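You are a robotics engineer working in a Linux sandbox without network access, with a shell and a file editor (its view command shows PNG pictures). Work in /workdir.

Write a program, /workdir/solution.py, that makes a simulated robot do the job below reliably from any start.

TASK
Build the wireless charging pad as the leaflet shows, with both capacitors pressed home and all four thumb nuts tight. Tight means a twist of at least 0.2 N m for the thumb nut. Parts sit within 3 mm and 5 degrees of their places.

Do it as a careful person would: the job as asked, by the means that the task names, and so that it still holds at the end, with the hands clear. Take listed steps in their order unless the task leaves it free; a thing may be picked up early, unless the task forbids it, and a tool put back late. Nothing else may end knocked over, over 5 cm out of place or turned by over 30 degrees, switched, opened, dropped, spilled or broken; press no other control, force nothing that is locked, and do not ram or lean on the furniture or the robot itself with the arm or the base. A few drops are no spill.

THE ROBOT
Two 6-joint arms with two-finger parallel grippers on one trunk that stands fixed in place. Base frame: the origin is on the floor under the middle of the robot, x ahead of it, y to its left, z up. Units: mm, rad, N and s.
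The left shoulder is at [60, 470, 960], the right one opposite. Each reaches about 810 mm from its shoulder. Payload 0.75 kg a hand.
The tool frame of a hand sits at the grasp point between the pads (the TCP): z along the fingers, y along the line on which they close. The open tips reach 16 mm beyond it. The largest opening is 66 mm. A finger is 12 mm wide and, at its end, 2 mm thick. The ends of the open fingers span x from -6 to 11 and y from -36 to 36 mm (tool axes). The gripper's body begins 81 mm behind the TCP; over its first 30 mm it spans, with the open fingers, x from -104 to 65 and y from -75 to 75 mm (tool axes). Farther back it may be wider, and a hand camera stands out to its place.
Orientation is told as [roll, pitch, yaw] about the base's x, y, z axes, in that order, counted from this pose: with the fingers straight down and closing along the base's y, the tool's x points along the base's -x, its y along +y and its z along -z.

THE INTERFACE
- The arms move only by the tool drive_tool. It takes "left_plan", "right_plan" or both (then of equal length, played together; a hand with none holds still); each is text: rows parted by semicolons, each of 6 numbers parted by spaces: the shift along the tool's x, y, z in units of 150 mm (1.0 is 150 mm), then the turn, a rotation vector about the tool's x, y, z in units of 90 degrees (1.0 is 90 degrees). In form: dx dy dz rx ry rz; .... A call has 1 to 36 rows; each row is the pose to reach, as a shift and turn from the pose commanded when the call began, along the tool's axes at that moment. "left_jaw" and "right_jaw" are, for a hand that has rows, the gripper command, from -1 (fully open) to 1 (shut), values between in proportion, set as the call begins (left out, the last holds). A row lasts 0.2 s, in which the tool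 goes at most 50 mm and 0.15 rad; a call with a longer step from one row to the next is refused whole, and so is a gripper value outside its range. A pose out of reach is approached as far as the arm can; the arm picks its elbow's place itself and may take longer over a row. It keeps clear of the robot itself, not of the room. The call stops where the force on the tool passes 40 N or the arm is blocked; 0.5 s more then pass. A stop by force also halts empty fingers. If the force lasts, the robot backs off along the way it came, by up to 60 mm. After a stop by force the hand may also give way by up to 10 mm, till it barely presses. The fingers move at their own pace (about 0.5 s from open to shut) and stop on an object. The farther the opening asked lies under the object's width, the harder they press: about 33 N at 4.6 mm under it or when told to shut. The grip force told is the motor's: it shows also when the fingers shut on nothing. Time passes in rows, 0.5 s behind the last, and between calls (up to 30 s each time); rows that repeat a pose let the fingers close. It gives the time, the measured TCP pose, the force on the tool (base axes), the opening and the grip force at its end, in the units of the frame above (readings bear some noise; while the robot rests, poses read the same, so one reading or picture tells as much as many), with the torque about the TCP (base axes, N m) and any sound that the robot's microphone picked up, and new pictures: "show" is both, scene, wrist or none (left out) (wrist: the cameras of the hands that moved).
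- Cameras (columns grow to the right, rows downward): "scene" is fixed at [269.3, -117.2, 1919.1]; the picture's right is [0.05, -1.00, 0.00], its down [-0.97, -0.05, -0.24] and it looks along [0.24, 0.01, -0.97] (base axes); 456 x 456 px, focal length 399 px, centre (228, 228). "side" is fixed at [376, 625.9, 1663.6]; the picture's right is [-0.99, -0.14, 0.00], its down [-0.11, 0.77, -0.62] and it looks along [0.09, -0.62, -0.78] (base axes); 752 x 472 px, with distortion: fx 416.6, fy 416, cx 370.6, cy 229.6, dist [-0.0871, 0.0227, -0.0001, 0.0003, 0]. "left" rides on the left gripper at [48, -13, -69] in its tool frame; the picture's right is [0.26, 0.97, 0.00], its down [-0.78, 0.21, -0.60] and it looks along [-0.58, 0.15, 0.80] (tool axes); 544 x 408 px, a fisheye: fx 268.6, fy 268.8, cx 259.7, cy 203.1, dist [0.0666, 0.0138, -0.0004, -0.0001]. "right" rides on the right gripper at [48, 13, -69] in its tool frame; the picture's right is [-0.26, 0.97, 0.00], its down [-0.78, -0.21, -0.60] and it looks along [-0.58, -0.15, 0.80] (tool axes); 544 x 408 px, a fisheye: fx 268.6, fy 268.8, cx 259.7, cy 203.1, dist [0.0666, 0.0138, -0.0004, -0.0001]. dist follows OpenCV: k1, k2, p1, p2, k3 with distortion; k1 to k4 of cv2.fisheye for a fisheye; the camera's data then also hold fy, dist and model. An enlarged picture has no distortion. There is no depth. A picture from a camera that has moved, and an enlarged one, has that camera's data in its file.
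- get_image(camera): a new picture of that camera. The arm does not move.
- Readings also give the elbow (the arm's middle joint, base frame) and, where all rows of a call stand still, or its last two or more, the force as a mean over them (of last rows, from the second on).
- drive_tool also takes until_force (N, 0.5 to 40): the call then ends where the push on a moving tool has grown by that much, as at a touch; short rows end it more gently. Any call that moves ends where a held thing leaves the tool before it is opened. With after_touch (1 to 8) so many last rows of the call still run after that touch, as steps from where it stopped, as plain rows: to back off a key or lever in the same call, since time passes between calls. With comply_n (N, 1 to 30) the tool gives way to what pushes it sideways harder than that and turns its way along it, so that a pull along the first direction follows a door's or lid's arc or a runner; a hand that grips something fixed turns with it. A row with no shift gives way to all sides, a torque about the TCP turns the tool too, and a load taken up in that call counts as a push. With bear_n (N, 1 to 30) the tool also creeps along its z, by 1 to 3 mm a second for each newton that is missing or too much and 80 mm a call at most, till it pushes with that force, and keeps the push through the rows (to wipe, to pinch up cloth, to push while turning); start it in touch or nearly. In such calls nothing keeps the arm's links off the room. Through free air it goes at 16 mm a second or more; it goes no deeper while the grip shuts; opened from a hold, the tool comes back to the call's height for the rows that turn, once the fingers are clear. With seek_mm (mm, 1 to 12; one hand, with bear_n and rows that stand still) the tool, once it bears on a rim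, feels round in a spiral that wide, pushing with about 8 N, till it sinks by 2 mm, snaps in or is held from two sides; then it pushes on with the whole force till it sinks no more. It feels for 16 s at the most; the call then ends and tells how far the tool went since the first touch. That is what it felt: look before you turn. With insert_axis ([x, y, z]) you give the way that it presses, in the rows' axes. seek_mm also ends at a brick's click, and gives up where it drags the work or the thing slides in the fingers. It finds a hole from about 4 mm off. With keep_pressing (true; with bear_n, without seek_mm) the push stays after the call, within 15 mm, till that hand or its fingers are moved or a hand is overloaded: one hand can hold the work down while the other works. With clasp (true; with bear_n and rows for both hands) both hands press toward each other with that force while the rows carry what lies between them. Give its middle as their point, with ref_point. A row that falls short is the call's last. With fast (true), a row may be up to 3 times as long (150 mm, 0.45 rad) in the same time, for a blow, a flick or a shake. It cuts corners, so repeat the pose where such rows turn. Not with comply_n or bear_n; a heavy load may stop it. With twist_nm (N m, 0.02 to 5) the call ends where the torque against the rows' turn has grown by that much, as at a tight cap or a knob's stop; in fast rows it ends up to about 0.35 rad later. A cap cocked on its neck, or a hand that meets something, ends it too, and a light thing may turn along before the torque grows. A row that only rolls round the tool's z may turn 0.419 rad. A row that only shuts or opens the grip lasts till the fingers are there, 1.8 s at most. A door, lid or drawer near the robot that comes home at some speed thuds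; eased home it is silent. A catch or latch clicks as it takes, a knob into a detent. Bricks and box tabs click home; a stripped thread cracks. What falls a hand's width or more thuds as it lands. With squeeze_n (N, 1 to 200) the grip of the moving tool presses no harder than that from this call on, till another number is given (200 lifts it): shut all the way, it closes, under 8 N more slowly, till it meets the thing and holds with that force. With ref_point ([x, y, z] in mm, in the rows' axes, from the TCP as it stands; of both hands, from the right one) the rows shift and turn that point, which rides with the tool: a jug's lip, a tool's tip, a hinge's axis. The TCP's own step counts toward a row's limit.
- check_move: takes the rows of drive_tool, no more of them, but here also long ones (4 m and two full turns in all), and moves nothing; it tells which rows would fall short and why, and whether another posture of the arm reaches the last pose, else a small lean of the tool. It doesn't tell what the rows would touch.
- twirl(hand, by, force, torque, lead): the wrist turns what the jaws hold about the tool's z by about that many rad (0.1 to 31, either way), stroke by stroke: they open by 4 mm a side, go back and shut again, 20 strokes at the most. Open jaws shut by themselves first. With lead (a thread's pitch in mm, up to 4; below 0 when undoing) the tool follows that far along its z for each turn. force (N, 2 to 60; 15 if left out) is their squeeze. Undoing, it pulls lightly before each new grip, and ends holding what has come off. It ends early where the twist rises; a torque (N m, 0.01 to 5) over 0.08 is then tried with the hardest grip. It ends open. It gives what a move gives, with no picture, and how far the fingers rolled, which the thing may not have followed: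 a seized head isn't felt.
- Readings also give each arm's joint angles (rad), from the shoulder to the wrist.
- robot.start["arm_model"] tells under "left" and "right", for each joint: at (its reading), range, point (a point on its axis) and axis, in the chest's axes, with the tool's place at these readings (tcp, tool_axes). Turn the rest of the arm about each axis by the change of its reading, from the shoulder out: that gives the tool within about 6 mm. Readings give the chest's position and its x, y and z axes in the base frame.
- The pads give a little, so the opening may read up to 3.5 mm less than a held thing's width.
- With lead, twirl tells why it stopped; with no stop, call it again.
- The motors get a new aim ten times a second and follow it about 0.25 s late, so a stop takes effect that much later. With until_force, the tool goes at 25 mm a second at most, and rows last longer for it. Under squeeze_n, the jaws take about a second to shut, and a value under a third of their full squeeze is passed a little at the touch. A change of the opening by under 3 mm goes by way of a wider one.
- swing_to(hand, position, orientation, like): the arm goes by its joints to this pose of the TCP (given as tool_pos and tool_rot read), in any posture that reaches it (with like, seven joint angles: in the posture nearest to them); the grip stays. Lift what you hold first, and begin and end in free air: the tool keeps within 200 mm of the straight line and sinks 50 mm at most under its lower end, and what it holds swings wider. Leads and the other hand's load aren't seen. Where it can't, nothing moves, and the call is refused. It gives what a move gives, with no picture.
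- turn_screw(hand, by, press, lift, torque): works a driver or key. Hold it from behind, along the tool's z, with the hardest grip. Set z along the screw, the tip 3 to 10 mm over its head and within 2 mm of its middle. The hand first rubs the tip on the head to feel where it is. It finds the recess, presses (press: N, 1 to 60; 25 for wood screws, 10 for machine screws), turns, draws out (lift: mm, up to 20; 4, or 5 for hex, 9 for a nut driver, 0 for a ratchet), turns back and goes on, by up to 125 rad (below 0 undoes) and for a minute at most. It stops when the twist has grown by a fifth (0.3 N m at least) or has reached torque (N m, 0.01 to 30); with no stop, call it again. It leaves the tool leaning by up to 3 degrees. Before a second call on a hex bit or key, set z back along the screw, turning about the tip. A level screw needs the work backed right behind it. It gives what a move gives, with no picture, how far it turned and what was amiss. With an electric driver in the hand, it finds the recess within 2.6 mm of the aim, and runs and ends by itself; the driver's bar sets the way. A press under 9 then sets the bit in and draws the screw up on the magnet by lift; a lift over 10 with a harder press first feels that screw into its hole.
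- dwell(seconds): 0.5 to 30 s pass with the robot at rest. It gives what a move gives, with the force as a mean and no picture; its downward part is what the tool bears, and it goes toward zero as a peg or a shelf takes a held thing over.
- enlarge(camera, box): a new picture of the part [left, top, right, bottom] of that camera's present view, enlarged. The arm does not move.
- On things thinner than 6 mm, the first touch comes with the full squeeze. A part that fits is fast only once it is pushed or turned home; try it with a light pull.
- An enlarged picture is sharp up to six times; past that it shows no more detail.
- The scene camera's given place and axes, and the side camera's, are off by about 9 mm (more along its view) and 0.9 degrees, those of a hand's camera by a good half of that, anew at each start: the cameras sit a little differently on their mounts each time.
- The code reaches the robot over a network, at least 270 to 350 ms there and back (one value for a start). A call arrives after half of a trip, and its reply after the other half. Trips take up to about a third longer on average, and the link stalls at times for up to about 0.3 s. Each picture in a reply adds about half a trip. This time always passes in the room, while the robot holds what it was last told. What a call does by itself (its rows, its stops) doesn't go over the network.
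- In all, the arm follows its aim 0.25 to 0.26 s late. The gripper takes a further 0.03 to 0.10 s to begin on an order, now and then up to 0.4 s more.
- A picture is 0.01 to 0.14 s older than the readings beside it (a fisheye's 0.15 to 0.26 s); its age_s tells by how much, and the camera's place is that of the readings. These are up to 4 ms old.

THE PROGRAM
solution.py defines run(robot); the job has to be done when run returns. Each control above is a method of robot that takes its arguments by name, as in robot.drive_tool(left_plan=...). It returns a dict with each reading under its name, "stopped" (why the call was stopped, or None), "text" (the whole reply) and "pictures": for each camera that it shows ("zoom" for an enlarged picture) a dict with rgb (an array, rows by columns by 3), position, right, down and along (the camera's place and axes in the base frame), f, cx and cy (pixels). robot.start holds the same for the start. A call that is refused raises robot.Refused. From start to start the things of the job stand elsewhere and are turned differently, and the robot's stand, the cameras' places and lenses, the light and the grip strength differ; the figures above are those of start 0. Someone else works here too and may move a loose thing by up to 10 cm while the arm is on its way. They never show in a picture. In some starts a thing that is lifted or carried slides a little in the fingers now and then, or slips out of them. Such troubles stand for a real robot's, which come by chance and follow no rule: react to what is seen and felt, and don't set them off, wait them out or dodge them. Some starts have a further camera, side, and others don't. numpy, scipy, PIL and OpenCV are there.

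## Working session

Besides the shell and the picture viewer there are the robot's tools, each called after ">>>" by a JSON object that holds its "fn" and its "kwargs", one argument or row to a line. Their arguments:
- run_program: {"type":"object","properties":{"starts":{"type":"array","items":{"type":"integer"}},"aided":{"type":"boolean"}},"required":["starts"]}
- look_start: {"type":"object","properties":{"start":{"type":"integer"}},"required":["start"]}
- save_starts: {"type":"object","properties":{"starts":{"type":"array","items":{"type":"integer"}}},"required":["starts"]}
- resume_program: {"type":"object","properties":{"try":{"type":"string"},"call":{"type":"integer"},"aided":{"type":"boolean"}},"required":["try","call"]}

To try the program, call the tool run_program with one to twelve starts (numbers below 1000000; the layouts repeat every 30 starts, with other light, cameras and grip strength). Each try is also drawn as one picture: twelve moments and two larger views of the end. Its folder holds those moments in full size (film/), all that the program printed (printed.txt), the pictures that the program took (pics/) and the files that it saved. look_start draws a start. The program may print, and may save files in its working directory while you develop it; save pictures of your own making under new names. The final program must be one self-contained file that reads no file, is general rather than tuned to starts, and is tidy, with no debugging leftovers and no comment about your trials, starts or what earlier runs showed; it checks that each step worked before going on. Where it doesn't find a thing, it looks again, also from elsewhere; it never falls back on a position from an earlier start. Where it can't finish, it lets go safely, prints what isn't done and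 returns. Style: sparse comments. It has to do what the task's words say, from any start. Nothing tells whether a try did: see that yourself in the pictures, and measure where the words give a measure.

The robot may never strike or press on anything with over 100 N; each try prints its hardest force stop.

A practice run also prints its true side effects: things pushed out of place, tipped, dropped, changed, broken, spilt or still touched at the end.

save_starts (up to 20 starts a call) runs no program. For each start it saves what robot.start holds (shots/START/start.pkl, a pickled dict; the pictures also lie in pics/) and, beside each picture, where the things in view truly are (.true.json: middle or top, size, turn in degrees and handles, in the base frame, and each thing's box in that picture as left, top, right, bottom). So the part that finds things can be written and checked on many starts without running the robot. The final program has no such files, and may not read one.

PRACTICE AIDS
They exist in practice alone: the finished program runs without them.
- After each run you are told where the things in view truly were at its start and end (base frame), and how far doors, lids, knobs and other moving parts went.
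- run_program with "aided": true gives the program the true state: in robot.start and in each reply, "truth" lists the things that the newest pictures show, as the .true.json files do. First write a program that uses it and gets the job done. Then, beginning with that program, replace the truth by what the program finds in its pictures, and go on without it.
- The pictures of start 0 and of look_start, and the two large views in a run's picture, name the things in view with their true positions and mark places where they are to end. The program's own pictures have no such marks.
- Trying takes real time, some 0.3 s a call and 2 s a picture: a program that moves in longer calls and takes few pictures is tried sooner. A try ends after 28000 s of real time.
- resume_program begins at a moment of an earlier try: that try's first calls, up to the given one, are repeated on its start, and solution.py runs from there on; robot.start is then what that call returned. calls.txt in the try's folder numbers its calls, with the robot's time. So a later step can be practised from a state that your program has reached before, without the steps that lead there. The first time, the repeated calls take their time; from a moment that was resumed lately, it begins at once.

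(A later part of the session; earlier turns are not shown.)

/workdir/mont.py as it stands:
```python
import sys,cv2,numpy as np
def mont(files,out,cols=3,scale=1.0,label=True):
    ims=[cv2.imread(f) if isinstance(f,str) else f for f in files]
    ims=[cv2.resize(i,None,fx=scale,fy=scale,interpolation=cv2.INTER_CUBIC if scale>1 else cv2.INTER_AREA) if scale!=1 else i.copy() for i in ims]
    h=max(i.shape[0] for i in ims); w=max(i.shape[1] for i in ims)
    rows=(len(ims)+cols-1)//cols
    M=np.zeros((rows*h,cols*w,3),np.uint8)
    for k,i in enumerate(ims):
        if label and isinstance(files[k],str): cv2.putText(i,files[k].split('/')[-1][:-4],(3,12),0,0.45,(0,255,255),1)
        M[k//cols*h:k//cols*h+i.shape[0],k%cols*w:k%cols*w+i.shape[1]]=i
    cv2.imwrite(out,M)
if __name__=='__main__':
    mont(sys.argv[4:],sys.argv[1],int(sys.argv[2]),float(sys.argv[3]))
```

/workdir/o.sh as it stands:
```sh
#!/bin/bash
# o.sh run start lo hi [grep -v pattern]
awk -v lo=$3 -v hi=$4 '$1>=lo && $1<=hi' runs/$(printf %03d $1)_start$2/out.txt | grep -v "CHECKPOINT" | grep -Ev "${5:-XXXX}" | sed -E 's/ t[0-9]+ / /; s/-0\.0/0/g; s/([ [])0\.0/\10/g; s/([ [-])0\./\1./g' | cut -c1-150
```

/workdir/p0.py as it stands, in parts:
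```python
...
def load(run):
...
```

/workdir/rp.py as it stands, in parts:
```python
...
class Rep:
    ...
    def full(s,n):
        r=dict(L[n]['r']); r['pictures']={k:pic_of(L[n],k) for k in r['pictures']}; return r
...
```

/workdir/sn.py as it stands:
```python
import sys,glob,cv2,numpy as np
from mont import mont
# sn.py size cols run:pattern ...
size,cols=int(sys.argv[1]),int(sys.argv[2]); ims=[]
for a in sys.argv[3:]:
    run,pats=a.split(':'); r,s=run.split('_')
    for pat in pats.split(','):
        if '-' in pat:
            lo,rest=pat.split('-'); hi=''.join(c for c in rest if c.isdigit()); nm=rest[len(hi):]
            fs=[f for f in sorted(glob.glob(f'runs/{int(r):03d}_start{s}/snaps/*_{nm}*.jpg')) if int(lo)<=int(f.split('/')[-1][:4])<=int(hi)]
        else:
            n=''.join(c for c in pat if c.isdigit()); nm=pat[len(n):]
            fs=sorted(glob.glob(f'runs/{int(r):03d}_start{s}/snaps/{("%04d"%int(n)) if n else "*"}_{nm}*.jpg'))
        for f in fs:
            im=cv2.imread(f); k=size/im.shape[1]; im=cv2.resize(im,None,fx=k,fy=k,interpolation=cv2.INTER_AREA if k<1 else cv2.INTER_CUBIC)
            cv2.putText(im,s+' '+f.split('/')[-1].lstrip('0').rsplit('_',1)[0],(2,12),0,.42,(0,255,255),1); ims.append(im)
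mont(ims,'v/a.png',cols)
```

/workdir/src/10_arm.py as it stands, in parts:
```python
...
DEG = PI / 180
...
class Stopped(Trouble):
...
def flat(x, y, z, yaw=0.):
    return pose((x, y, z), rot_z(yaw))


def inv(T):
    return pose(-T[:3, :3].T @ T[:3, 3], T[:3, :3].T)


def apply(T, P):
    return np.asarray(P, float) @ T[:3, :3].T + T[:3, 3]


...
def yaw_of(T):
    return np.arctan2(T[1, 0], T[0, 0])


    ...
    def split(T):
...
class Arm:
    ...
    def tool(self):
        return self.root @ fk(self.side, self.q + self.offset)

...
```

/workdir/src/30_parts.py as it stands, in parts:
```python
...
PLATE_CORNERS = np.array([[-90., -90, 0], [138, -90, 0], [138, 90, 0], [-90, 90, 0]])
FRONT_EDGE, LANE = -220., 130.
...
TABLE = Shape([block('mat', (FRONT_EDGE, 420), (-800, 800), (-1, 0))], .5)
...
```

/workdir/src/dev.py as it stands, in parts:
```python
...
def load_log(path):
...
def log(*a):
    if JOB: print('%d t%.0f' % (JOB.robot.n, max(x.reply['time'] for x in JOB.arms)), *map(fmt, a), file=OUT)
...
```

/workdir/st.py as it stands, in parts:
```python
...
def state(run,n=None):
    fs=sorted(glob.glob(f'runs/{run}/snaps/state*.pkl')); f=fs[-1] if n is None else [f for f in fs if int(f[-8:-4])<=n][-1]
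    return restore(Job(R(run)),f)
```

View /workdir/v/a.png

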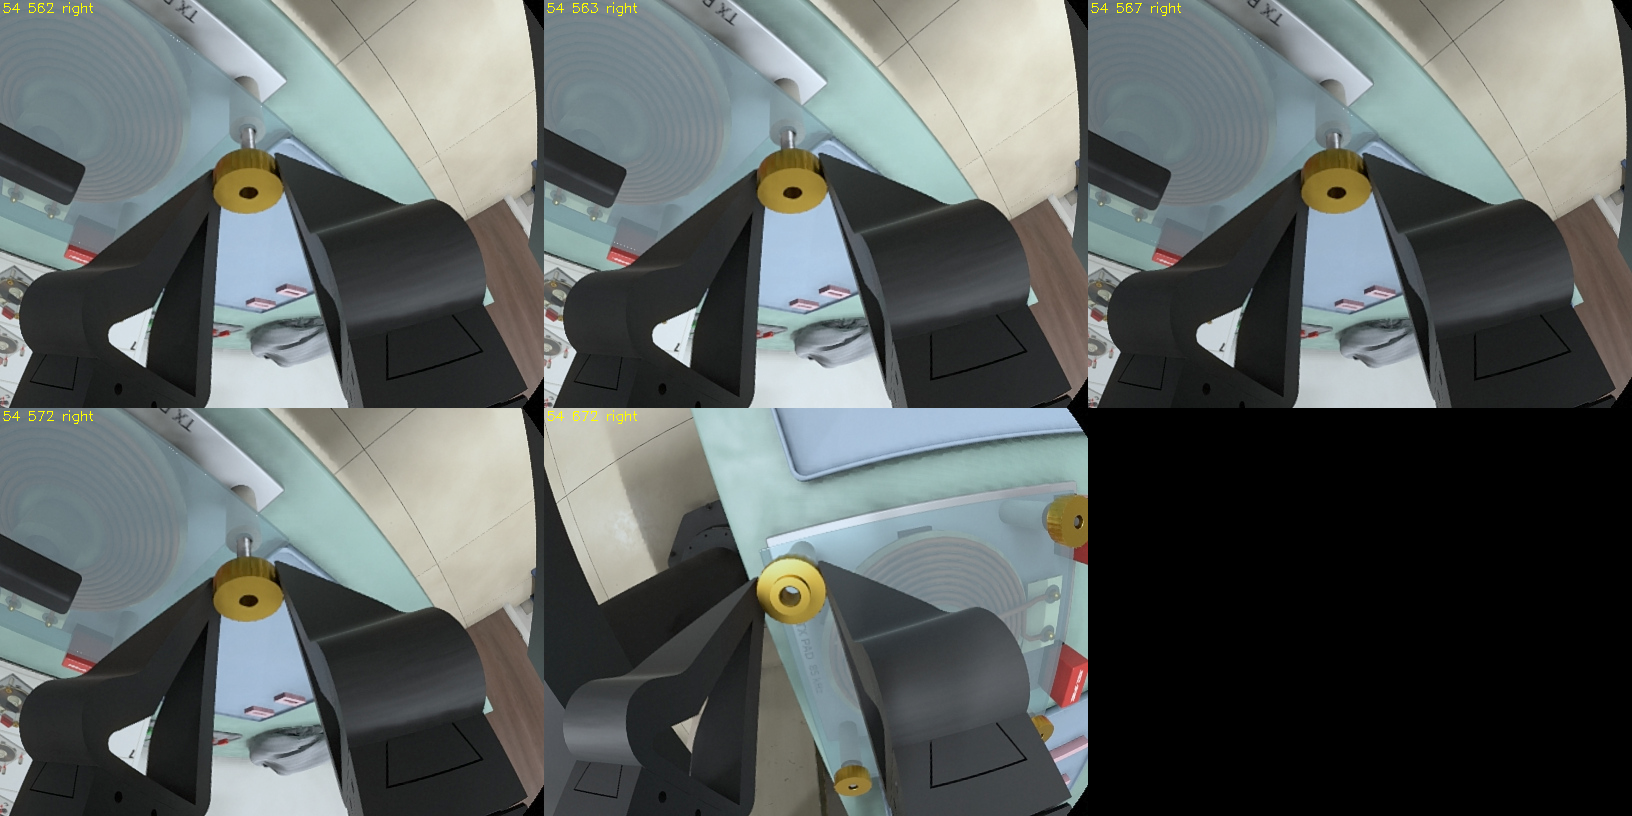

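```bash
cd /workdir && cat cx.py | head -40; cat > u12.py <<'E'
import glob,re,pickle,sys,numpy as np
np.set_printoptions(precision=1,suppress=True,linewidth=200)
rows=[]
for d in sorted(glob.glob('runs/02[34]_start*')):
    held={}
    try: f=open(d+'/snaps/ctx.pkl','rb')
    except: continue
    while True:
        try: c=pickle.load(f)
        except Exception: break
        if c['name']=='held': held[c['n']]=(c['kind'],c['tool'],c['pose'],c['views'][0]['camera'])
    L=[l.split() for l in open(d+'/out.txt')]; lines=open(d+'/out.txt').read().split('\n')
    for i,l in enumerate(lines):
        if ' lined up ' in l and i+1<len(lines) and ' lower ' in lines[i+1]:
            n=int(l.split()[0]); k,tool,P,cam=held[n]
            j=i+1
            while ' lower ' in lines[j+1]: j+=1
            v=lambda s:np.array(s.split('[')[1].split(']')[0].split(),float)
            first,last=v(lines[i+1]),v(lines[j]); pre=np.array(l.split('[')[2].split(']')[0].split(),float)+np.r_[v(l),0,0,0,0]
            s=P[:3,3]-cam[:3,3]; el=np.degrees(np.arctan2(np.hypot(*s[:2]),-s[2])); a=s[:2]/np.hypot(*s[:2]); M=np.array([a,[-a[1],a[0]]])
            stop=7 if k=='thumb nut' else 0
            rows.append((d[5:],n,k,el,M@pre[:2],M@first[:2],last[2]<stop+2,last[2],np.degrees(np.arccos(-tool[2,2]))))
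pickle.dump(rows,open('ins.pkl','wb'))
for k in ['ferrite bar','coil','spacer','cover','thumb nut']:
    for lo,hi in [(0,15),(15,30),(30,40),(40,50),(50,90)]:
        R=[r for r in rows if r[2]==k and lo<=r[3]<hi]
        if R:
            ok=[r for r in R if r[6]]
            print(k,lo,hi,'n',len(R),'ok',len(ok),'mean miss of ok',np.mean([r[4] for r in ok],0) if ok else '','of bad',np.mean([r[4] for r in R if not r[6]],0) if len(ok)<len(R) else '')
E
python3 u12.py
```

```text
import glob,sys
exec(''.join(open(f).read() for f in sorted(glob.glob('/workdir/src/[1-9]*.py'))+['/workdir/src/dev.py']))
from mont import mont
KINDS={k.name:k for k in LEAFLET_ORDER}
def unpack(d):
    v=View.__new__(View); v.veiled=False; v.__dict__.update(d); v.rgb=cv2.imdecode(d['rgb'],1); N=NAMED()
    v.others=[(fingers(s[1]) if isinstance(s,tuple) else getattr(N[s],'shape',N[s]),T) for s,T in d['others']]; return v
def contexts(run,*names):
    C=pickle.load(open(f'runs/{run}/ctx.pkl','rb')) if os.path.exists(f'runs/{run}/ctx.pkl') else load_log(f'runs/{run}/snaps/ctx.pkl')
    C=[c for c in C if not names or c['name'] in names]
    for c in C: c['run']=run; c['views']=[unpack(d) for d in c['views']]; c['kind']=KINDS.get(c['kind'])
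    return C
def tile(fit,text,size=300,k=0):
    if len(fit.outlines)<=k: return np.zeros((size,size,3),np.uint8)
    o=fit.outlines[k]; v=o.view; px=v.project(apply(fit.pose,o.points)); e,_=o.errors(fit.pose); c=(px.min(0)+px.max(0))/2; h=max((px.max(0)-px.min(0)).max()/2+12,30); s=size/2/h
    M=np.float32([[s,0,s*(h-c[0]+.5)-.5],[0,s,s*(h-c[1]+.5)-.5]])
    im=cv2.warpAffine(np.uint8(255*(np.clip(v.rgb*v.gain,0,255)/255.)**.7),M,(size,size),flags=cv2.INTER_CUBIC)[:,:,::-1].copy()
    for p,m,x in zip(px,o.merit,e): cv2.circle(im,tuple(np.round((M@np.r_[p,1])*8).astype(int)),6,(0,255,0) if m>0 and abs(x)<.8 else (0,200,255) if m>0 else (255,0,255),-1,cv2.LINE_AA,3)
    cv2.putText(im,text,(2,12),0,.42,(0,255,255),1); return im
ferrite bar 0 15 n 7 ok 4 mean miss of ok [ 0.1 -0.2] of bad [-0.2  0.7]
ferrite bar 15 30 n 43 ok 27 mean miss of ok [0. 0.] of bad [0.1 0.2]
ferrite bar 30 40 n 44 ok 30 mean miss of ok [-0.1 -0.2] of bad [0.3 0.1]
ferrite bar 40 50 n 10 ok 8 mean miss of ok [0.  0.2] of bad [ 0.3 -0.3]
ferrite bar 50 90 n 8 ok 4 mean miss of ok [-0.2 -0.1] of bad [0.3 0.4]
coil 15 30 n 10 ok 6 mean miss of ok [0.5 0. ] of bad [ 0.6 -0.8]
coil 30 40 n 6 ok 4 mean miss of ok [0.1 0.1] of bad [ 1.  -0.1]
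coil 40 50 n 5 ok 2 mean miss of ok [-0.1  0.5] of bad [ 0.8 -0.2]
spacer 0 15 n 11 ok 4 mean miss of ok [-0.2  0.5] of bad [0.4 0.2]
spacer 15 30 n 26 ok 6 mean miss of ok [ 0.1 -0.2] of bad [0.  0.1]
spacer 30 40 n 53 ok 20 mean miss of ok [-0.1 -0.2] of bad [0.3 0.1]
spacer 40 50 n 28 ok 11 mean miss of ok [-0.3 -0. ] of bad [ 0.3 -0. ]
spacer 50 90 n 58 ok 19 mean miss of ok [-0.5 -0. ] of bad [0.2 0.1]
cover 0 15 n 2 ok 2 mean miss of ok [ 0.3 -1. ] of bad 
cover 30 40 n 3 ok 3 mean miss of ok [0.1 0. ] of bad 
cover 40 50 n 5 ok 4 mean miss of ok [0.3 0.1] of bad [ 1.  -0.2]
cover 50 90 n 14 ok 6 mean miss of ok [0.2 0.1] of bad [0.  0.3]
thumb nut 0 15 n 10 ok 7 mean miss of ok [0.1 0.2] of bad [ 0.5 -0.1]
thumb nut 15 30 n 17 ok 10 mean miss of ok [-0.3 -0.1] of bad [ 0.2 -0.1]
thumb nut 30 40 n 29 ok 18 mean miss of ok [-0.  -0.3] of bad [0.6 0.2]
thumb nut 40 50 n 32 ok 11 mean miss of ok [-0.4 -0. ] of bad [0.4 0. ]
thumb nut 50 90 n 33 ok 12 mean miss of ok [-0.3  0.1] of bad [0.2 0. ]
```

```bash
cd /workdir && cat > u13.py <<'E'
import pickle,numpy as np,cv2
from mont import mont
rows=pickle.load(open('ins.pkl','rb')); ims=[]
for k in ['ferrite bar','spacer','thumb nut']:
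  for lo,hi in [(0,30),(30,45),(45,90)]:
    for which in (4,5):
        im=np.full((260,260,3),255,np.uint8); P=lambda p:(int(130+p[0]*40),int(130-p[1]*40))
        for t in range(-3,4): cv2.line(im,P((t,-4)),P((t,4)),(200,200,200) if t else (0,0,0)); cv2.line(im,P((-4,t)),P((4,t)),(200,200,200) if t else (0,0,0))
        for r in rows:
            if r[2]==k and lo<=r[3]<hi:
                tilted=r[0] in('024_start56','024_start43','024_start58','024_start47')
                cv2.circle(im,P(r[which]),3,(0,160,0) if r[6] else (0,0,255),1 if tilted else -1)
        cv2.putText(im,'%s %d-%d %s'%(k,lo,hi,'before' if which==4 else 'after'),(2,12),0,.42,(0,0,0),1); ims.append(im)
mont(ims,'v/a.png',6)
E
python3 u13.py
```

```text
(no output)
```

View /workdir/v/a.png

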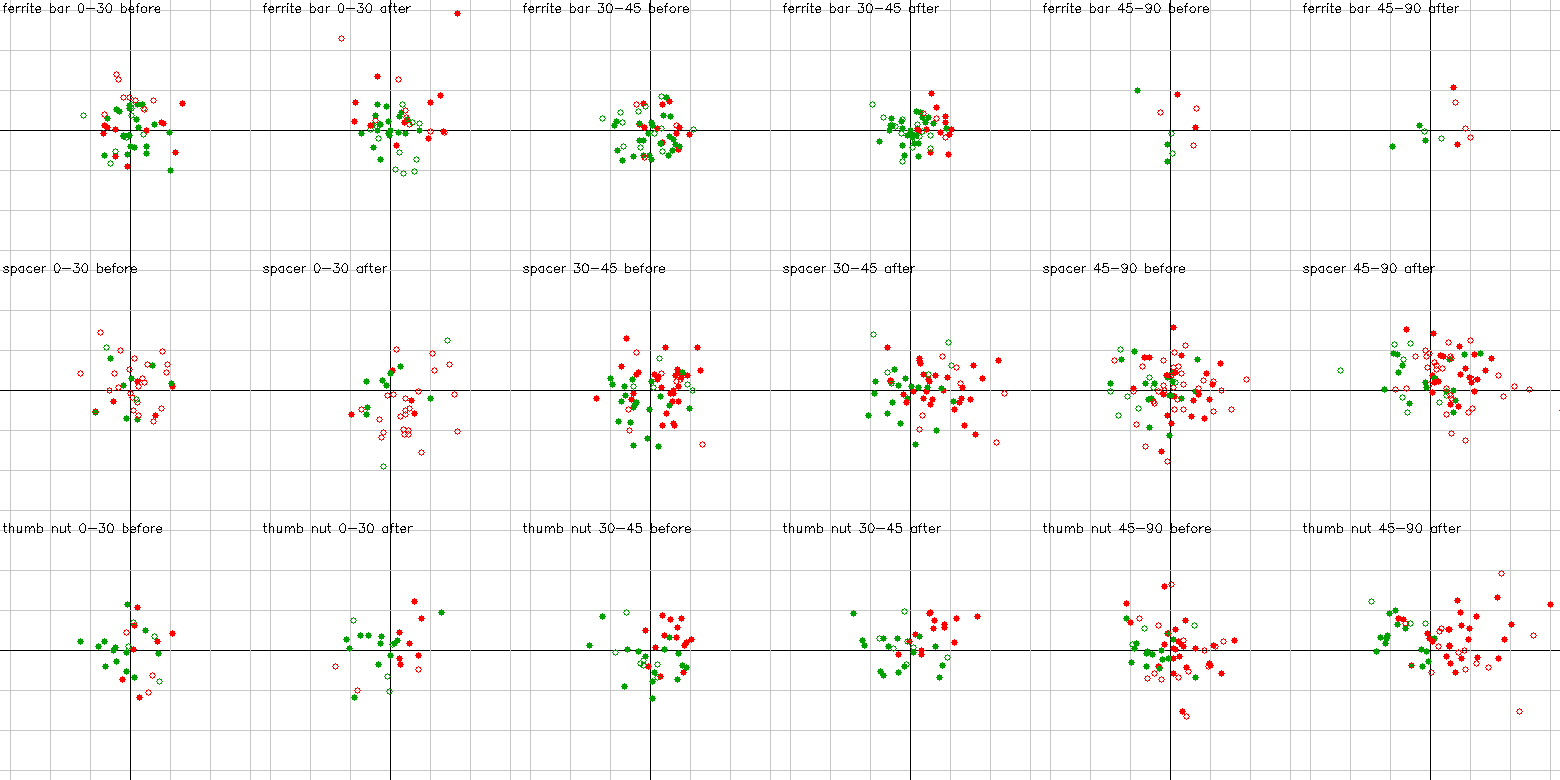

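```bash
cd /workdir && cat st.py; cat > u14.py <<'E'
exec(open('st.py').read())
import glob
for run in ['024_start%d'%s for s in (43,56,58,47,55,42)]:
    ns=sorted(int(f[-8:-4]) for f in glob.glob(f'runs/{run}/snaps/state*.pkl')); job=state(run,ns[5]); job=job[0] if isinstance(job,tuple) else job
    table=job.bench.fixtures[TABLE]; last=None; print(run,'table',table[:2,3],yaw_of(table)/DEG)
    for e in load_log(f'runs/{run}/log.pkl'):
        for t in e['r'].get('truth') or []:
            if t['name']=='pad base':
                if last is None: print(t)
                c=np.array([v for k,v in t.items() if k in('middle','middle_mm','centre','center','position')][0],float); yaw=[v for k,v in t.items() if 'turn' in k][0]
                key=(tuple(np.round(c/3)),round(yaw),t['tilt'])
                if key!=last:
                    T=flat(*c,(yaw+90)*DEG)@flat(-24,0,0); ov=FRONT_EDGE-apply(inv(table)@T,PLATE_CORNERS)[[0,3],0]
                    print('  ',e['n'],c,yaw,'tilt',t['tilt'],'over',ov); last=key
E
python3 u14.py 2>&1 | cut -c1-200 | head -90
```

```text
exec(open('cx.py').read())
class R:
    Refused=KeyError
    def __init__(s,run): s.start=load_log(f'runs/{run}/log.pkl')[0]['r']; s.n=0
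def state(run,n=None):
    fs=sorted(glob.glob(f'runs/{run}/snaps/state*.pkl')); f=fs[-1] if n is None else [f for f in fs if int(f[-8:-4])<=n][-1]
    return restore(Job(R(run)),f)
024_start43 table [600.9   38.31] -0.3457070774521523
{'name': 'pad base', 'centre': [587.0, 30.0, 774.0], 'size': [180.0, 228.0, 67.0], 'yaw': -88.0, 'tilt': 0, 'foot_top_z': [740.0, 807.0]}
Traceback (most recent call last):
  File "/workdir/u14.py", line 10, in <module>
    c=np.array([v for k,v in t.items() if k in('middle','middle_mm','centre','center','position')][0],float); yaw=[v for k,v in t.items() if 'turn' in k][0]
                                                                                                                  ~~~~~~~~~~~~~~~~~~~~~~~~~~~~~~~~~~~~~~~^^^
IndexError: list index out of range
```

```bash
cd /workdir && ./o.sh 24 47 531 700 'home|base|routes|held|lined|shut' | head -60; python3 sn.py 200 8 24_47:38-44,532r,536-550h,550-640n;  python3 - <<'E'
import cv2
im=cv2.imread('/workdir/v/a.png'); cv2.imwrite('/workdir/v/a.png',im[:800])
E
```

```text
531 found thumb nut .63/1.40 (449,-100,752 t0)
531 carry thumb nut r(449,-100,752 t0) w25 l23 q1.32 g9 -> r(482,-2,802 t0) w25 l23 q0.86 g9 seat
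532 refit thumb nut .87 160 True [1.7 -.6 0 0 0 0] 
534 reached [-1.1 -.3 -.3 .1 .3 .1]
535 skew [2.1 -.1] [.2 -.3 1.9 0 .1 0]
541 lower 8.50 [1.3 .6 11.8 .3 -.4 0] [.7 .2 5.7]
544 lower 8.50 [1.0 -.6 8.5 .1 -.1 0] [.4 1.9 2.2]
545 lower 5.50 [.9 -.5 4.4 .1 .1 0] [-1.8 -1.7 1.6]
546 in [0 -.2 4.0 0 .1 0]
550 inspect thumb nut .65 350 [.9 .5 4.7 -.8 .3 0]
550 tighten right 14 lean 30
551 nut .49 208 seen 6.22 expected 4.69
553 reached [-.6 -.4 -.3 -.4 .2 .2]
554 spun 14 [.6 -.2 .4 .1 -.1 -.1] g 12
555 nut .47 208 seen 5.88 expected 4.42
556 spun 14 [.7 .1 2.3 .3 -.3 -.2] g 8
557 nut .39 208 seen 3.72 expected 4.15
558 spun 14 [1.0 .2 2.9 .3 -.2 -.4] g 10
559 nut .44 208 seen -.18 expected 3.88
560 spun 14 [.8 0 1.6 .2 -.2 -.2] g 10
561 nut .48 208 seen 6.11 expected 3.61
562 spun 14 [.5 -.7 1.6 -.1 .1 -.3] g 11
563 nut .40 208 seen -.24 expected 3.34
564 spun 14 [1.1 -.6 2.2 .2 0 0] g 10
565 nut .40 208 seen .11 expected 3.07
566 spun 14 [.5 0 1.8 0 .1 0] g 11
567 nut .43 208 seen 3.24 expected 2.79
568 spun 14 [1.3 -.4 2.0 .1 -.2 -.2] g 12
569 nut .40 208 seen -.29 expected 2.52
570 spun 14 [1.2 -.5 1.9 .2 0 -.3] g 12
571 nut .41 208 seen .20 expected 2.25
572 spun 14 [1.0 .2 2.1 0 -.1 -.4] g 10
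573 nut .46 208 seen 6.02 expected 1.98
574 spun 14 [-.6 .1 1.0 .2 .1 0] g 9
575 nut .41 208 seen .39 expected 1.71
576 spun 14 [1.4 -.3 2.4 .2 -.3 -.3] g 11
577 nut .45 208 seen 3.29 expected 1.44
578 spun 14 [.1 -.3 1.6 .4 -.2 -.1] g 12
579 nut .41 208 seen .40 expected 1.17
580 spun 14 [.6 -.2 1.5 0 0 -.1] g 11
581 nut .47 208 seen 04 expected .90
582 spun 14 [.1 .2 1.3 .1 0 -.2] g 11
583 nut .43 208 seen 02 expected .63
584 spun 14 [.1 -.1 2.1 0 -.3 0] g 11
585 nut .42 208 seen 3.26 expected .36
593 clinch 13 4 5 7 3 0 0 7  g 31 [1.0 .2 2.3 0 -.1 .2]
594 nut .46 208 seen -.19 expected 00
602 clinch 13 0 0 0 -1 0 7 2  g 31 [.5 -.4 1.5 .2 0 .1]
603 nut .43 208 seen 01 expected 00
611 clinch 13 7 7 7 7 3 3 -1  g 31 [.5 0 2.4 -.2 .1 -.2]
612 nut .47 208 seen -.10 expected 00
620 clinch 13 6 1 3 0 3 4 4  g 31 [.4 -.1 2.5 .3 -.1 .2]
621 nut .45 208 seen -.15 expected 00
629 clinch 13 3 6 6 6 1 2 8  g 31 [.4 .3 1.9 .4 -.3 0]
630 nut .47 208 seen -.18 expected 00
638 clinch 13 8 4 4 3 1 4 0  g 30 [-.8 .1 1.7 .4 -.2 -.2]
639 nut .37 208 seen 05 expected 00
647 clinch 13 7 8 8 7 2 4 7  g 30 [-1.1 -.6 2.7 .3 -.3 -.1]
648 nut .43 208 seen -.43 expected 00
656 clinch 13 7 13 4 4 2 4 2  g 31 [.4 -.1 1.5 .2 -.2 -.1]
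```

View /workdir/v/a.png

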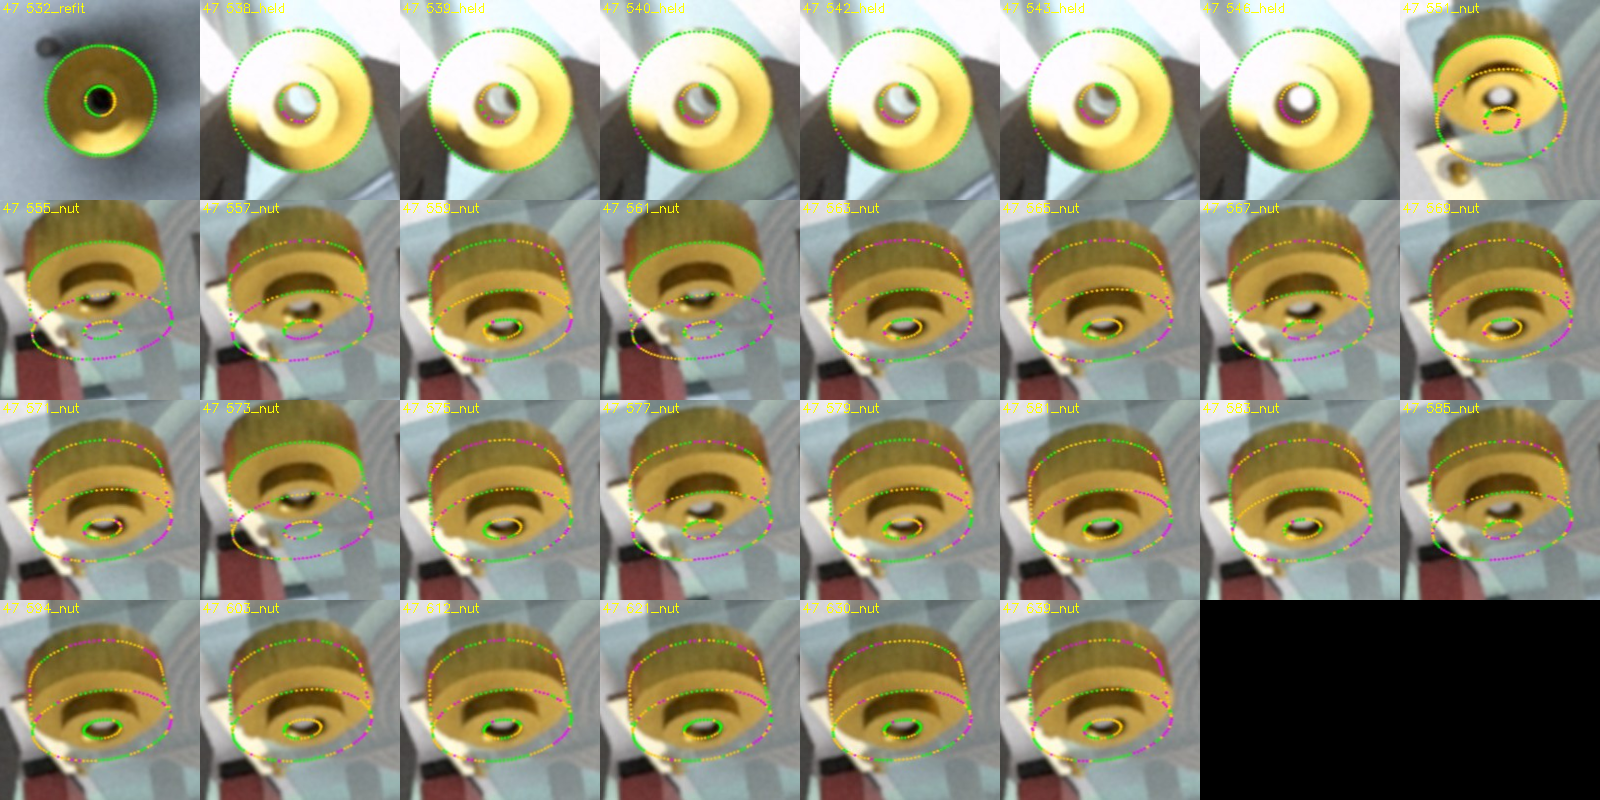

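```bash
cd /workdir && sed -i "s/yaw=\[v for k,v in t.items() if 'turn' in k\]\[0\]/yaw=t['yaw']/; s/if last is None: print(t)/pass/" u14.py && python3 u14.py 2>&1 | cut -c1-200 | awk '/^024/{print; n=0; next} {if ($0 ~ /over \[ *-/) next; print}' | head -90
```

```text
024_start43 table [600.9   38.31] -0.3457070774521523
   76 [477.  19. 774.] -84.0 tilt 0 over [ 7.13 27.03]
   77 [442.   8. 772.] -86.0 tilt 1 over [45.56 59.2 ]
   86 [463.  28. 772.] -86.0 tilt 1 over [24.69 38.33]
   87 [464.  28. 772.] -87.0 tilt 1 over [25.39 35.89]
   88 [466.  31. 772.] -87.0 tilt 1 over [23.4  33.91]
   96 [440.   8. 772.] -88.0 tilt 1 over [50.93 58.3 ]
   97 [432.   3. 772.] -89.0 tilt 1 over [60.54 64.76]
   106 [465.  29. 772.] -87.0 tilt 1 over [24.39 34.9 ]
   107 [467.  31. 772.] -87.0 tilt 1 over [22.4  32.91]
   108 [467.  27. 772.] -88.0 tilt 1 over [24.05 31.42]
   116 [449.  14. 772.] -89.0 tilt 1 over [43.6  47.83]
   117 [447.  14. 772.] -89.0 tilt 1 over [45.6  49.83]
   118 [445.  13. 772.] -89.0 tilt 1 over [47.6  51.82]
   584 [445.  13. 772.] -88.0 tilt 1 over [45.96 53.33]
   601 [446.  13. 772.] -88.0 tilt 1 over [44.96 52.33]
   680 [445.  12. 772.] -89.0 tilt 1 over [47.59 51.82]
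   684 [445.  12. 772.] -88.0 tilt 1 over [45.96 53.32]
   686 [445.  12. 772.] -89.0 tilt 1 over [47.59 51.82]
   692 [445.  12. 772.] -88.0 tilt 1 over [45.96 53.32]
   693 [445.  12. 772.] -89.0 tilt 1 over [47.59 51.82]
   696 [446.  12. 772.] -88.0 tilt 1 over [44.96 52.32]
   700 [445.  12. 772.] -89.0 tilt 1 over [47.59 51.82]
   702 [446.  12. 772.] -88.0 tilt 1 over [44.96 52.32]
   704 [445.  12. 772.] -89.0 tilt 1 over [47.59 51.82]
   750 [455. 312. 772.] -101.0 tilt 1 over [56.22 22.94]
024_start56 table [606.16  89.03] -0.05101317620231321
   77 [479.  69. 774.] -87.0 tilt 0 over [16.19 25.78]
   78 [438.  55. 772.] -90.0 tilt 1 over [62.05 62.21]
   89 [458.  79. 772.] -88.0 tilt 1 over [38.86 45.3 ]
   91 [460.  79. 772.] -87.0 tilt 1 over [35.2  44.78]
   510 [460.  79. 772.] -88.0 tilt 1 over [36.86 43.3 ]
   514 [461.  79. 772.] -88.0 tilt 1 over [35.86 42.3 ]
   597 [461.  79. 772.] -89.0 tilt 1 over [37.49 40.79]
   622 [461.  79. 772.] -88.0 tilt 1 over [35.86 42.3 ]
   876 [462.  76. 772.] -88.0 tilt 1 over [34.86 41.3 ]
024_start58 table [601.76  90.48] 0.18306188351919175
   65 [474.  69. 774.] -85.0 tilt 0 over [13.87 28.99]
   66 [444.  57. 772.] -86.0 tilt 1 over [45.63 57.61]
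   274 [442.  59. 772.] -86.0 tilt 1 over [47.62 59.6 ]
   635 [441.  61. 772.] -87.0 tilt 1 over [50.3  59.14]
   644 [440.  62. 772.] -87.0 tilt 1 over [51.29 60.14]
   645 [440.  62. 772.] -88.0 tilt 1 over [52.94 58.65]
   656 [440.  62. 772.] -87.0 tilt 1 over [51.29 60.14]
   690 [440.  62. 772.] -88.0 tilt 1 over [52.94 58.65]
   704 [440.  62. 772.] -87.0 tilt 1 over [51.29 60.14]
   706 [440.  62. 772.] -88.0 tilt 1 over [52.94 58.65]
   716 [439.  66. 772.] -86.0 tilt 1 over [50.6  62.58]
   758 [440.  65. 772.] -86.0 tilt 1 over [49.6  61.58]
   760 [440.  64. 772.] -86.0 tilt 1 over [49.6  61.59]
   762 [440.  64. 772.] -85.0 tilt 1 over [47.89 63.  ]
   768 [441.  62. 772.] -84.0 tilt 1 over [45.15 63.39]
   856 [441.  61. 772.] -84.0 tilt 1 over [45.15 63.39]
   884 [443.  61. 772.] -84.0 tilt 1 over [43.15 61.39]
   886 [442.  61. 772.] -84.0 tilt 1 over [44.15 62.39]
   895 [443.  61. 772.] -83.0 tilt 1 over [41.37 62.73]
   914 [443.  61. 772.] -84.0 tilt 1 over [43.15 61.39]
   925 [442.  61. 772.] -84.0 tilt 1 over [44.15 62.39]
   982 [443.  60. 772.] -84.0 tilt 1 over [43.15 61.4 ]
   985 [443.  60. 772.] -83.0 tilt 1 over [41.37 62.74]
   995 [443.  60. 772.] -84.0 tilt 1 over [43.15 61.4 ]
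   1007 [443.  60. 772.] -83.0 tilt 1 over [41.37 62.74]
024_start47 table [550.79  87.83] -0.31374940041001814
   66 [431.  69. 774.] -85.0 tilt 0 over [ 4.86 21.53]
   67 [429.  68. 774.] -84.0 tilt 0 over [ 5.09 24.89]
   68 [429.  68. 774.] -85.0 tilt 0 over [ 6.86 23.53]
   360 [429.  68. 774.] -84.0 tilt 0 over [ 5.09 24.89]
   400 [427.  68. 774.] -84.0 tilt 0 over [ 7.09 26.89]
   402 [428.  68. 774.] -84.0 tilt 0 over [ 6.09 25.89]
   410 [427.  68. 774.] -84.0 tilt 0 over [ 7.09 26.89]
   411 [428.  68. 774.] -84.0 tilt 0 over [ 6.09 25.89]
   416 [427.  68. 774.] -84.0 tilt 0 over [ 7.09 26.89]
   417 [428.  68. 774.] -84.0 tilt 0 over [ 6.09 25.89]
   418 [427.  68. 774.] -84.0 tilt 0 over [ 7.09 26.89]
   419 [428.  68. 774.] -84.0 tilt 0 over [ 6.09 25.89]
   422 [427.  68. 774.] -84.0 tilt 0 over [ 7.09 26.89]
   423 [428.  68. 774.] -84.0 tilt 0 over [ 6.09 25.89]
   424 [427.  68. 774.] -84.0 tilt 0 over [ 7.09 26.89]
   425 [428.  68. 774.] -84.0 tilt 0 over [ 6.09 25.89]
   426 [427.  68. 774.] -84.0 tilt 0 over [ 7.09 26.89]
   431 [427.  69. 774.] -84.0 tilt 1 over [ 7.1  26.89]
   432 [427.  69. 774.] -84.0 tilt 0 over [ 7.1  26.89]
   454 [428.  68. 774.] -84.0 tilt 0 over [ 6.09 25.89]
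   455 [427.  68. 774.] -84.0 tilt 0 over [ 7.09 26.89]
   457 [428.  68. 774.] -84.0 tilt 0 over [ 6.09 25.89]
   480 [427.  69. 774.] -84.0 tilt 0 over [ 7.1  26.89]
   490 [427.  69. 774.] -84.0 tilt 1 over [ 7.1  26.89]
   491 [427.  69. 774.] -84.0 tilt 0 over [ 7.1  26.89]
   494 [427.  69. 774.] -84.0 tilt 1 over [ 7.1  26.89]
   495 [427.  69. 774.] -84.0 tilt 0 over [ 7.1  26.89]
```

```bash
cd /workdir && ./o.sh 24 55 268 332 'home|base|lined' | head -70; cat src/45_detect.py | sed -n '/^def tidy/,$p'
```

```text
268 inspect capacitor .83 430 [-.4 .4 .2 -.8 -1.2 .4]
268 routes capacitor [5.4]
268 carry capacitor l(362,451,763 t28) w20 l23 q1.97 g9 -> l(524,3,773 t0) w20 l38 q0.71 g9 seat
270 refit capacitor .87 501 False [-.4 -1.6 .6 -6.3 -2.3 -.1] .56
270 routes capacitor [12.3]
270 carry capacitor l(362,449,764 t32) w42 l23 q2.14 g9 -> l(420,343,766 t0) w42 l38 q1.18 g9 stop
272 refit capacitor .74 490 False [.2 1.2 .2 .2 -1.5 -.1] .67
274 TROUBLE stopped in row 14 (left hand): the force on the tool passed its limit at 41 N (the readings are from after the stop); the commanded pose i
277 routes capacitor [14.2]
277 carry capacitor l(362,450,764 t33) w42 l24 q2.16 g9 -> l(420,343,766 t0) w42 l38 q1.18 g9 stop
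279 refit capacitor .32 471 False [-.9 -2.6 -.9 -.7 1.7 -.9] -.58
282 found capacitor .85/1.47 (347,443,761 t90)
282 routes capacitor [14.2]
282 carry capacitor l(347,443,761 t90) w20 l23 q1.84 g9 -> l(348,-83,761 t90) w20 l23 q0.86 g9 stop
284 refit capacitor .76 419 True [-.4 -.3 -.1 -.1 -.1 -.2] .20
287 reached [-1.4 -1.1 -.7 .2 .4 0]
288 shut 18.90 of 20 28.10
288 held .76/0.46 154 px 1.9 NEW [.4 .1 .2 .4 -.9 -.4] w 18.9
288 skew [.1 .9] [-.2 -.1 .1 -.3 .8 .1]
290 held .71/0.25 140 px 4.5 NEW [-.4 0 2.8 -.3 3.4 -.1] w 18.9
292 down [.8 -1.0 1.4 -.6 -.3 .2]
295 refit capacitor .84 134 True [.9 .5 .3 0 0 -.5] 03
295 routes capacitor [8.6]
295 carry capacitor r(350,-84,761 t90) w20 l0 q1.32 g9 -> r(426,-407,761 t90) w20 l0 q1.81 g9 stop
298 refit capacitor .74 567 True [.6 .9 -.2 0 .1 -.4] .16
300 reached [-.8 -.4 .1 .1 .3 0]
301 shut 18.90 of 20 28.30
301 held .74/0.65 296 px 1.2 NEW [.2 -.1 .6 -.4 .6 .1] w 18.9
301 skew [1.2 -.7] [.2 .5 1.1 -.6 0 0]
303 held .78/0.64 288 px 1.3 NEW [.4 .2 -.7 .5 -1.1 .1] w 18.9
305 down [-1.0 -1.6 .5 -.1 -.1 -.4]
308 refit capacitor .82 282 True [.7 -.3 -.2 0 0 -.6] 04
311 found capacitor .77/1.45 (426,-409,761 t90)
311 routes capacitor [8.6]
311 carry capacitor r(426,-409,761 t90) w20 l0 q1.81 g9 -> r(348,-209,761 t90) w20 l0 q1.76 g9 stop
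313 refit capacitor .79 517 True [.1 0 -.4 0 -.1 .5] -.11
316 found capacitor .84/1.47 (426,-409,761 t90)
316 routes capacitor [3.8]
316 carry capacitor r(426,-409,761 t90) w20 l45 q1.06 g9 -> r(524,3,773 t0) w20 l45 q0.68 g9 seat
318 refit capacitor .76 475 True [-.2 -.4 -.2 0 -.1 .3] -.12
321 found capacitor .76/1.38 (426,-409,761 t90)
321 routes capacitor [8.6]
321 carry capacitor r(426,-409,761 t90) w20 l0 q1.81 g9 -> r(348,-209,761 t90) w20 l0 q1.76 g9 stop
323 refit capacitor .80 517 True [-.1 .2 -.4 -.1 -.1 -.3] -.10
326 found capacitor .83/1.47 (426,-409,761 t90)
326 routes capacitor [3.8]
326 carry capacitor r(426,-409,761 t90) w20 l45 q1.06 g9 -> r(524,3,773 t0) w20 l45 q0.68 g9 seat
328 refit capacitor .83 475 True [.4 0 -.3 0 0 .7] 09
331 found capacitor .80/1.42 (426,-409,761 t90)
331 routes capacitor [8.6]
331 carry capacitor r(426,-409,761 t90) w20 l0 q1.81 g9 -> r(348,-209,761 t90) w20 l0 q1.76 g9 stop
def tidy(kind, T):
    """A round part's turn about its own axis can't be seen: it is taken as the one that has its y level."""
    if not kind.round:
        return T
    if abs(T[2, 2]) > .99:
        return T @ flat(0, 0, 0, -yaw_of(T) * np.sign(T[2, 2]))
    y = unit(np.cross(T[:3, 2], UP))
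    return pose(T[:3, 3], np.c_[np.cross(y, T[:3, 2]), y, T[:3, 2]])


def levelled(kind, T, relief):
    """The pose in which the part lies flat on what is under it, if there is such a one close by."""
    ups = np.vstack([kind.rests @ turn[:3, :3] for turn in kind.turns])
    up = ups[(ups @ T[2, :3]).argmax()]
    axis = T[:3, :3] @ up
    if axis[2] < np.cos(12 * DEG):
        return None
    T = pose(T[:3, 3], rot_exp(unit(np.cross(axis, UP)) * np.arccos(min(axis[2], 1))) @ T[:3, :3])
    corners = apply(T, kind.shape.corners)
    feet = corners[corners[:, 2] < corners[:, 2].min() + .5]
    ground = relief.under(feet.mean(0) + np.linspace(0, .9, 12)[:, None, None] * (feet - feet.mean(0)))
    drops = np.array([np.median(ground), ground.max()]) - feet[:, 2].min()
    drop = drops[np.abs(drops).argmin()]
    return raised(T, drop) if abs(drop) < 4.5 else None


def right_way_up(views, T):
    """Above 0 where the capacitor's print and legs are seen where T has them, below 0 where at the other end."""
    total = 0.
    for view, (side, turn) in itertools.product(views, ((1, np.eye(4)), (-1, HALF_TURNS[2]))):
        P = T @ turn
        sight = view.eye - apply(P, 14.8 * UP)
        facing, weight = P[:3, 2] @ unit(sight), side * min(250 / norm(sight), 1.5)
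        if facing > .2:
            colours, seen = view.colours(apply(P, level_grid((0, 0), (11, 6), 14.8, .75)))
            green = np.log(colours[..., 1] + 12.)
            pale = np.clip(green[6:11].mean(0) - green[[0, -1]].mean(0), -.3, 1.5)[seen.all(0)]
            total += weight * facing * np.clip((pale / facing - .25).sum() / seen.shape[1], -.25, .25)
        for x in (-15, 15) if abs(facing) < .6 else ():
            points = apply(P, grid(x + np.array([-4., 0, 4]), [0], (-17.5, -18.5, -19.5)).reshape(3, 3, 3))
            colours, seen = view.among([(CAPACITOR_BODY, P)]).colours(points, 3.)
            left, middle, right = tone(colours).mean(1) * (1, 2, 2)
            contrast = min(norm(middle - left), norm(middle - right), norm(middle - (left + right) / 2), .4)
            total += weight * seen.all() * .2 * (contrast - .07)
    return total


def credible(kind, fit, views, least):
    return fit.support > least and (kind is not CAPACITOR or right_way_up(views, fit.pose) > -.03)


def sits(kind, T, place, within=2.):
    """Whether a part in that pose is in its place, as far as it slides freely."""
    miss = difference(T, kind.nearest(place, T))
    within, askew = (3.5, .12) if kind is CAPACITOR else (within, .1 if kind.round else .055)
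    return norm(miss[:2]) < within and miss[2] < kind.stop + 1.8 and norm(miss[3:]) < askew


def sunk(kind, T, relief):
    """How deep the part would lie in what is under it."""
    points = apply(T, kind.shape.points[::3])
    return np.max(np.min([relief.under(points + d) for d in grid((-2, 2), (-2, 2), [0])], 0) - points[:, 2])


def fit_loose(views, kind, guesses, relief, reach=6.):
    """The best of the fits from some guesses, laid flat where that suits the views as well."""
    fits = sorted((Fit(views, kind.shape, T, belief(6, 6, 4, .25, .25, .3), reach, doubtful=True) for T in guesses),
                  key=lambda fit: -fit.support)
    best = None
    for fit in [fit for fit in fits[:3] if fit.support >= fits[0].support - .2]:
        fit.flat, level = False, levelled(kind, tidy(kind, fit.pose), relief)
        if level is not None:
            other = Fit(views, kind.shape, level, belief(5, 5, .3, .004, .004, .3), 3., doubtful=True)
            other.flat, other.support = True, other.support + .1
            fit = other if other.support > fit.support else fit
        if fit.count < 30 or sunk(kind, fit.pose, relief) > 4:
            fit.support = 0.
        fit.merit = fit.support + .1 * (abs(fit.pose[2, 2]) > .95)
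        best = fit if best is None or fit.merit > best.merit else best
    best.pose = tidy(kind, best.pose)
    return best


def fit_part(views, kind, guesses, relief, reach=6.):
    """As fit_loose, and with a capacitor the right way round."""
    fit = fit_loose(views, kind, guesses, relief, reach)
    if kind is CAPACITOR and fit.merit > .3:
        both = [fit, fit_loose(views, kind, [fit.pose @ HALF_TURNS[2]], relief, 3.)]
        fit = max(both, key=lambda fit: fit.support + 2 * right_way_up(views, fit.pose))
    return fit


def tumbled(views, centre):
    """Poses, at any slant, in which a capacitor's body touches the planes that graze its red patch in each view."""
    normals, offsets = [], []
    for view in views:
        count, patches = cv2.connectedComponents(np.uint8(share_of('red', tone(view.rgb * view.gain)) > .6))
        hits = cv2.remap(np.float32(patches), np.float32(view.project(level_grid(centre, 10, centre[2], 2))), None, cv2.INTER_NEAREST)
        if hits.any():
            pixels = np.argwhere(patches == np.bincount(np.int32(hits[hits > 0])).argmax())[:, ::-1]
            rays, sight = view.rays(pixels), unit(centre - view.eye)
            for angle in np.arange(16) * PI / 8:
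                out = rot_exp(sight * angle) @ unit(np.cross(sight, view.camera[:3, 0]))
                slopes = (rays @ out) / (rays @ sight)
                if view.inside(pixels[slopes.argmax()]):
                    normals.append(unit(out - slopes.max() * sight))
                    offsets.append(normals[-1] @ view.eye)
    if len(normals) < 12:
        return []
    normals, turns = np.array(normals), Rotation.random(6000, random_state=0).as_matrix()
    gaps = np.array(offsets) - normals @ centre - np.abs(normals @ turns) @ CAPACITOR_BODY.corners.max(0)
    shifts = gaps @ normals @ np.linalg.inv(normals.T @ normals + .01 * np.eye(3))
    misfit, found = np.minimum(np.abs(gaps - shifts @ normals.T), 4).sum(1), []
    for k in np.argsort(misfit)[:30]:
        if len(found) < 3 and all(np.abs(np.diag(turns[k].T @ T[:3, :3])).min() < .92 for T in found):
            found.append(pose(centre + shifts[k], turns[k]))
    return found


def find_parts(views, kind, count, centre, half, relief, keep_out, known):
    """Up to so many fits of parts of a kind in an area, other than the known ones, the best first."""
    step = 4. if kind is COIL else 2.
    points = level_grid(centre, half, 0., step)
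    floor, allowed = relief.floor(points), (relief.under(points, 4) > BENCH - 1) & (keep_out.under(points, 5) < BENCH)
    body, trials, images = kind.shape.solids[0][1].reshape(-1, 3), [], {}
    for up in kind.rests:
        height = 21 if kind is COVER else 39 if kind is SPACER and up[2] else 9
        if height not in images:
            images[height] = evidence(views, points + (floor + height)[..., None] * UP, kind.hue, kind.shade) * allowed
        yaws = [0.] if kind is COIL or (kind.round and up[2]) else np.arange(0, 180, 10) * DEG
        poses = [flat(0, 0, 0, yaw) @ kind.lying(up) for yaw in yaws]
        scores = np.array([match(images[height], [apply(T, body)[:, :2]], step) for T in poses])
        trials.append((poses, scores.max(0), scores.argmax(0)))
    points[..., 2] = floor
    score, fits = np.max([trial[1] for trial in trials], 0), []
    for _ in range(2 * count + 10):
        peak = np.unravel_index(score.argmax(), score.shape)
        if score[peak] < .2 or sum(fit.merit > .8 + score[peak] for fit in fits) >= count:
            break
        distance = np.linalg.norm(points[..., :2] - points[peak][:2], axis=2)
        near = [view.among((kind.shape, fit.pose) for fit in fits) for view in best_views(views, points[peak] + 15 * UP)]
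        guesses = []
        for poses, scores, which in trials:
            at = np.unravel_index(np.where(distance < 12, scores, -1).argmax(), score.shape)
            guesses += alternatives(near, kind, shifted(poses[which[at]], points[at]), relief)
        if kind is CAPACITOR:
            guesses += tumbled(near, points[peak] + 16 * UP)
        fit = fit_part(near, kind, guesses, relief)
        fit.merit += score[peak]
        score[distance < 12] = 0
        if fit.support > .45 and all(norm(fit.pose[:3, 3] - other.pose[:3, 3]) > 11 for other in fits + known):
            fits.append(fit)
            corners = apply(fit.pose, body)[:, :2] - points[0, 0, :2]
            covered = cv2.fillConvexPoly(np.zeros(score.shape, np.uint8), cv2.convexHull(np.int32(corners / step + .5)), 1)
            score[cv2.dilate(covered, round_kernel(2)) > 0] = 0
    return sorted(fits, key=lambda fit: -fit.merit)[:count]


def alternatives(views, kind, T, relief):
    """Guesses at a part's pose, given where its outline lies."""
    if kind is COIL:
        turned = [T @ flat(0, 0, 0, yaw) for yaw in np.arange(0, 360, 3) * DEG]
        tab = np.array([apply(other, grid((80, 88, 102), (-24, -5, 0, 5, 24), [3])) for other in turned])
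        beige = sum(share_of('beige', tone(view.sample(view.project(tab)))).mean(1) for view in views)
        return [turned[ndimage.uniform_filter1d(beige, 3, mode='wrap').argmax()]] if views else [T]
    if kind is COVER:
        return [T, raised(T, relief.under(apply(T, level_grid((0, 0), 80, 0, 4))).max() - T[2, 3])]
    return [T]
```

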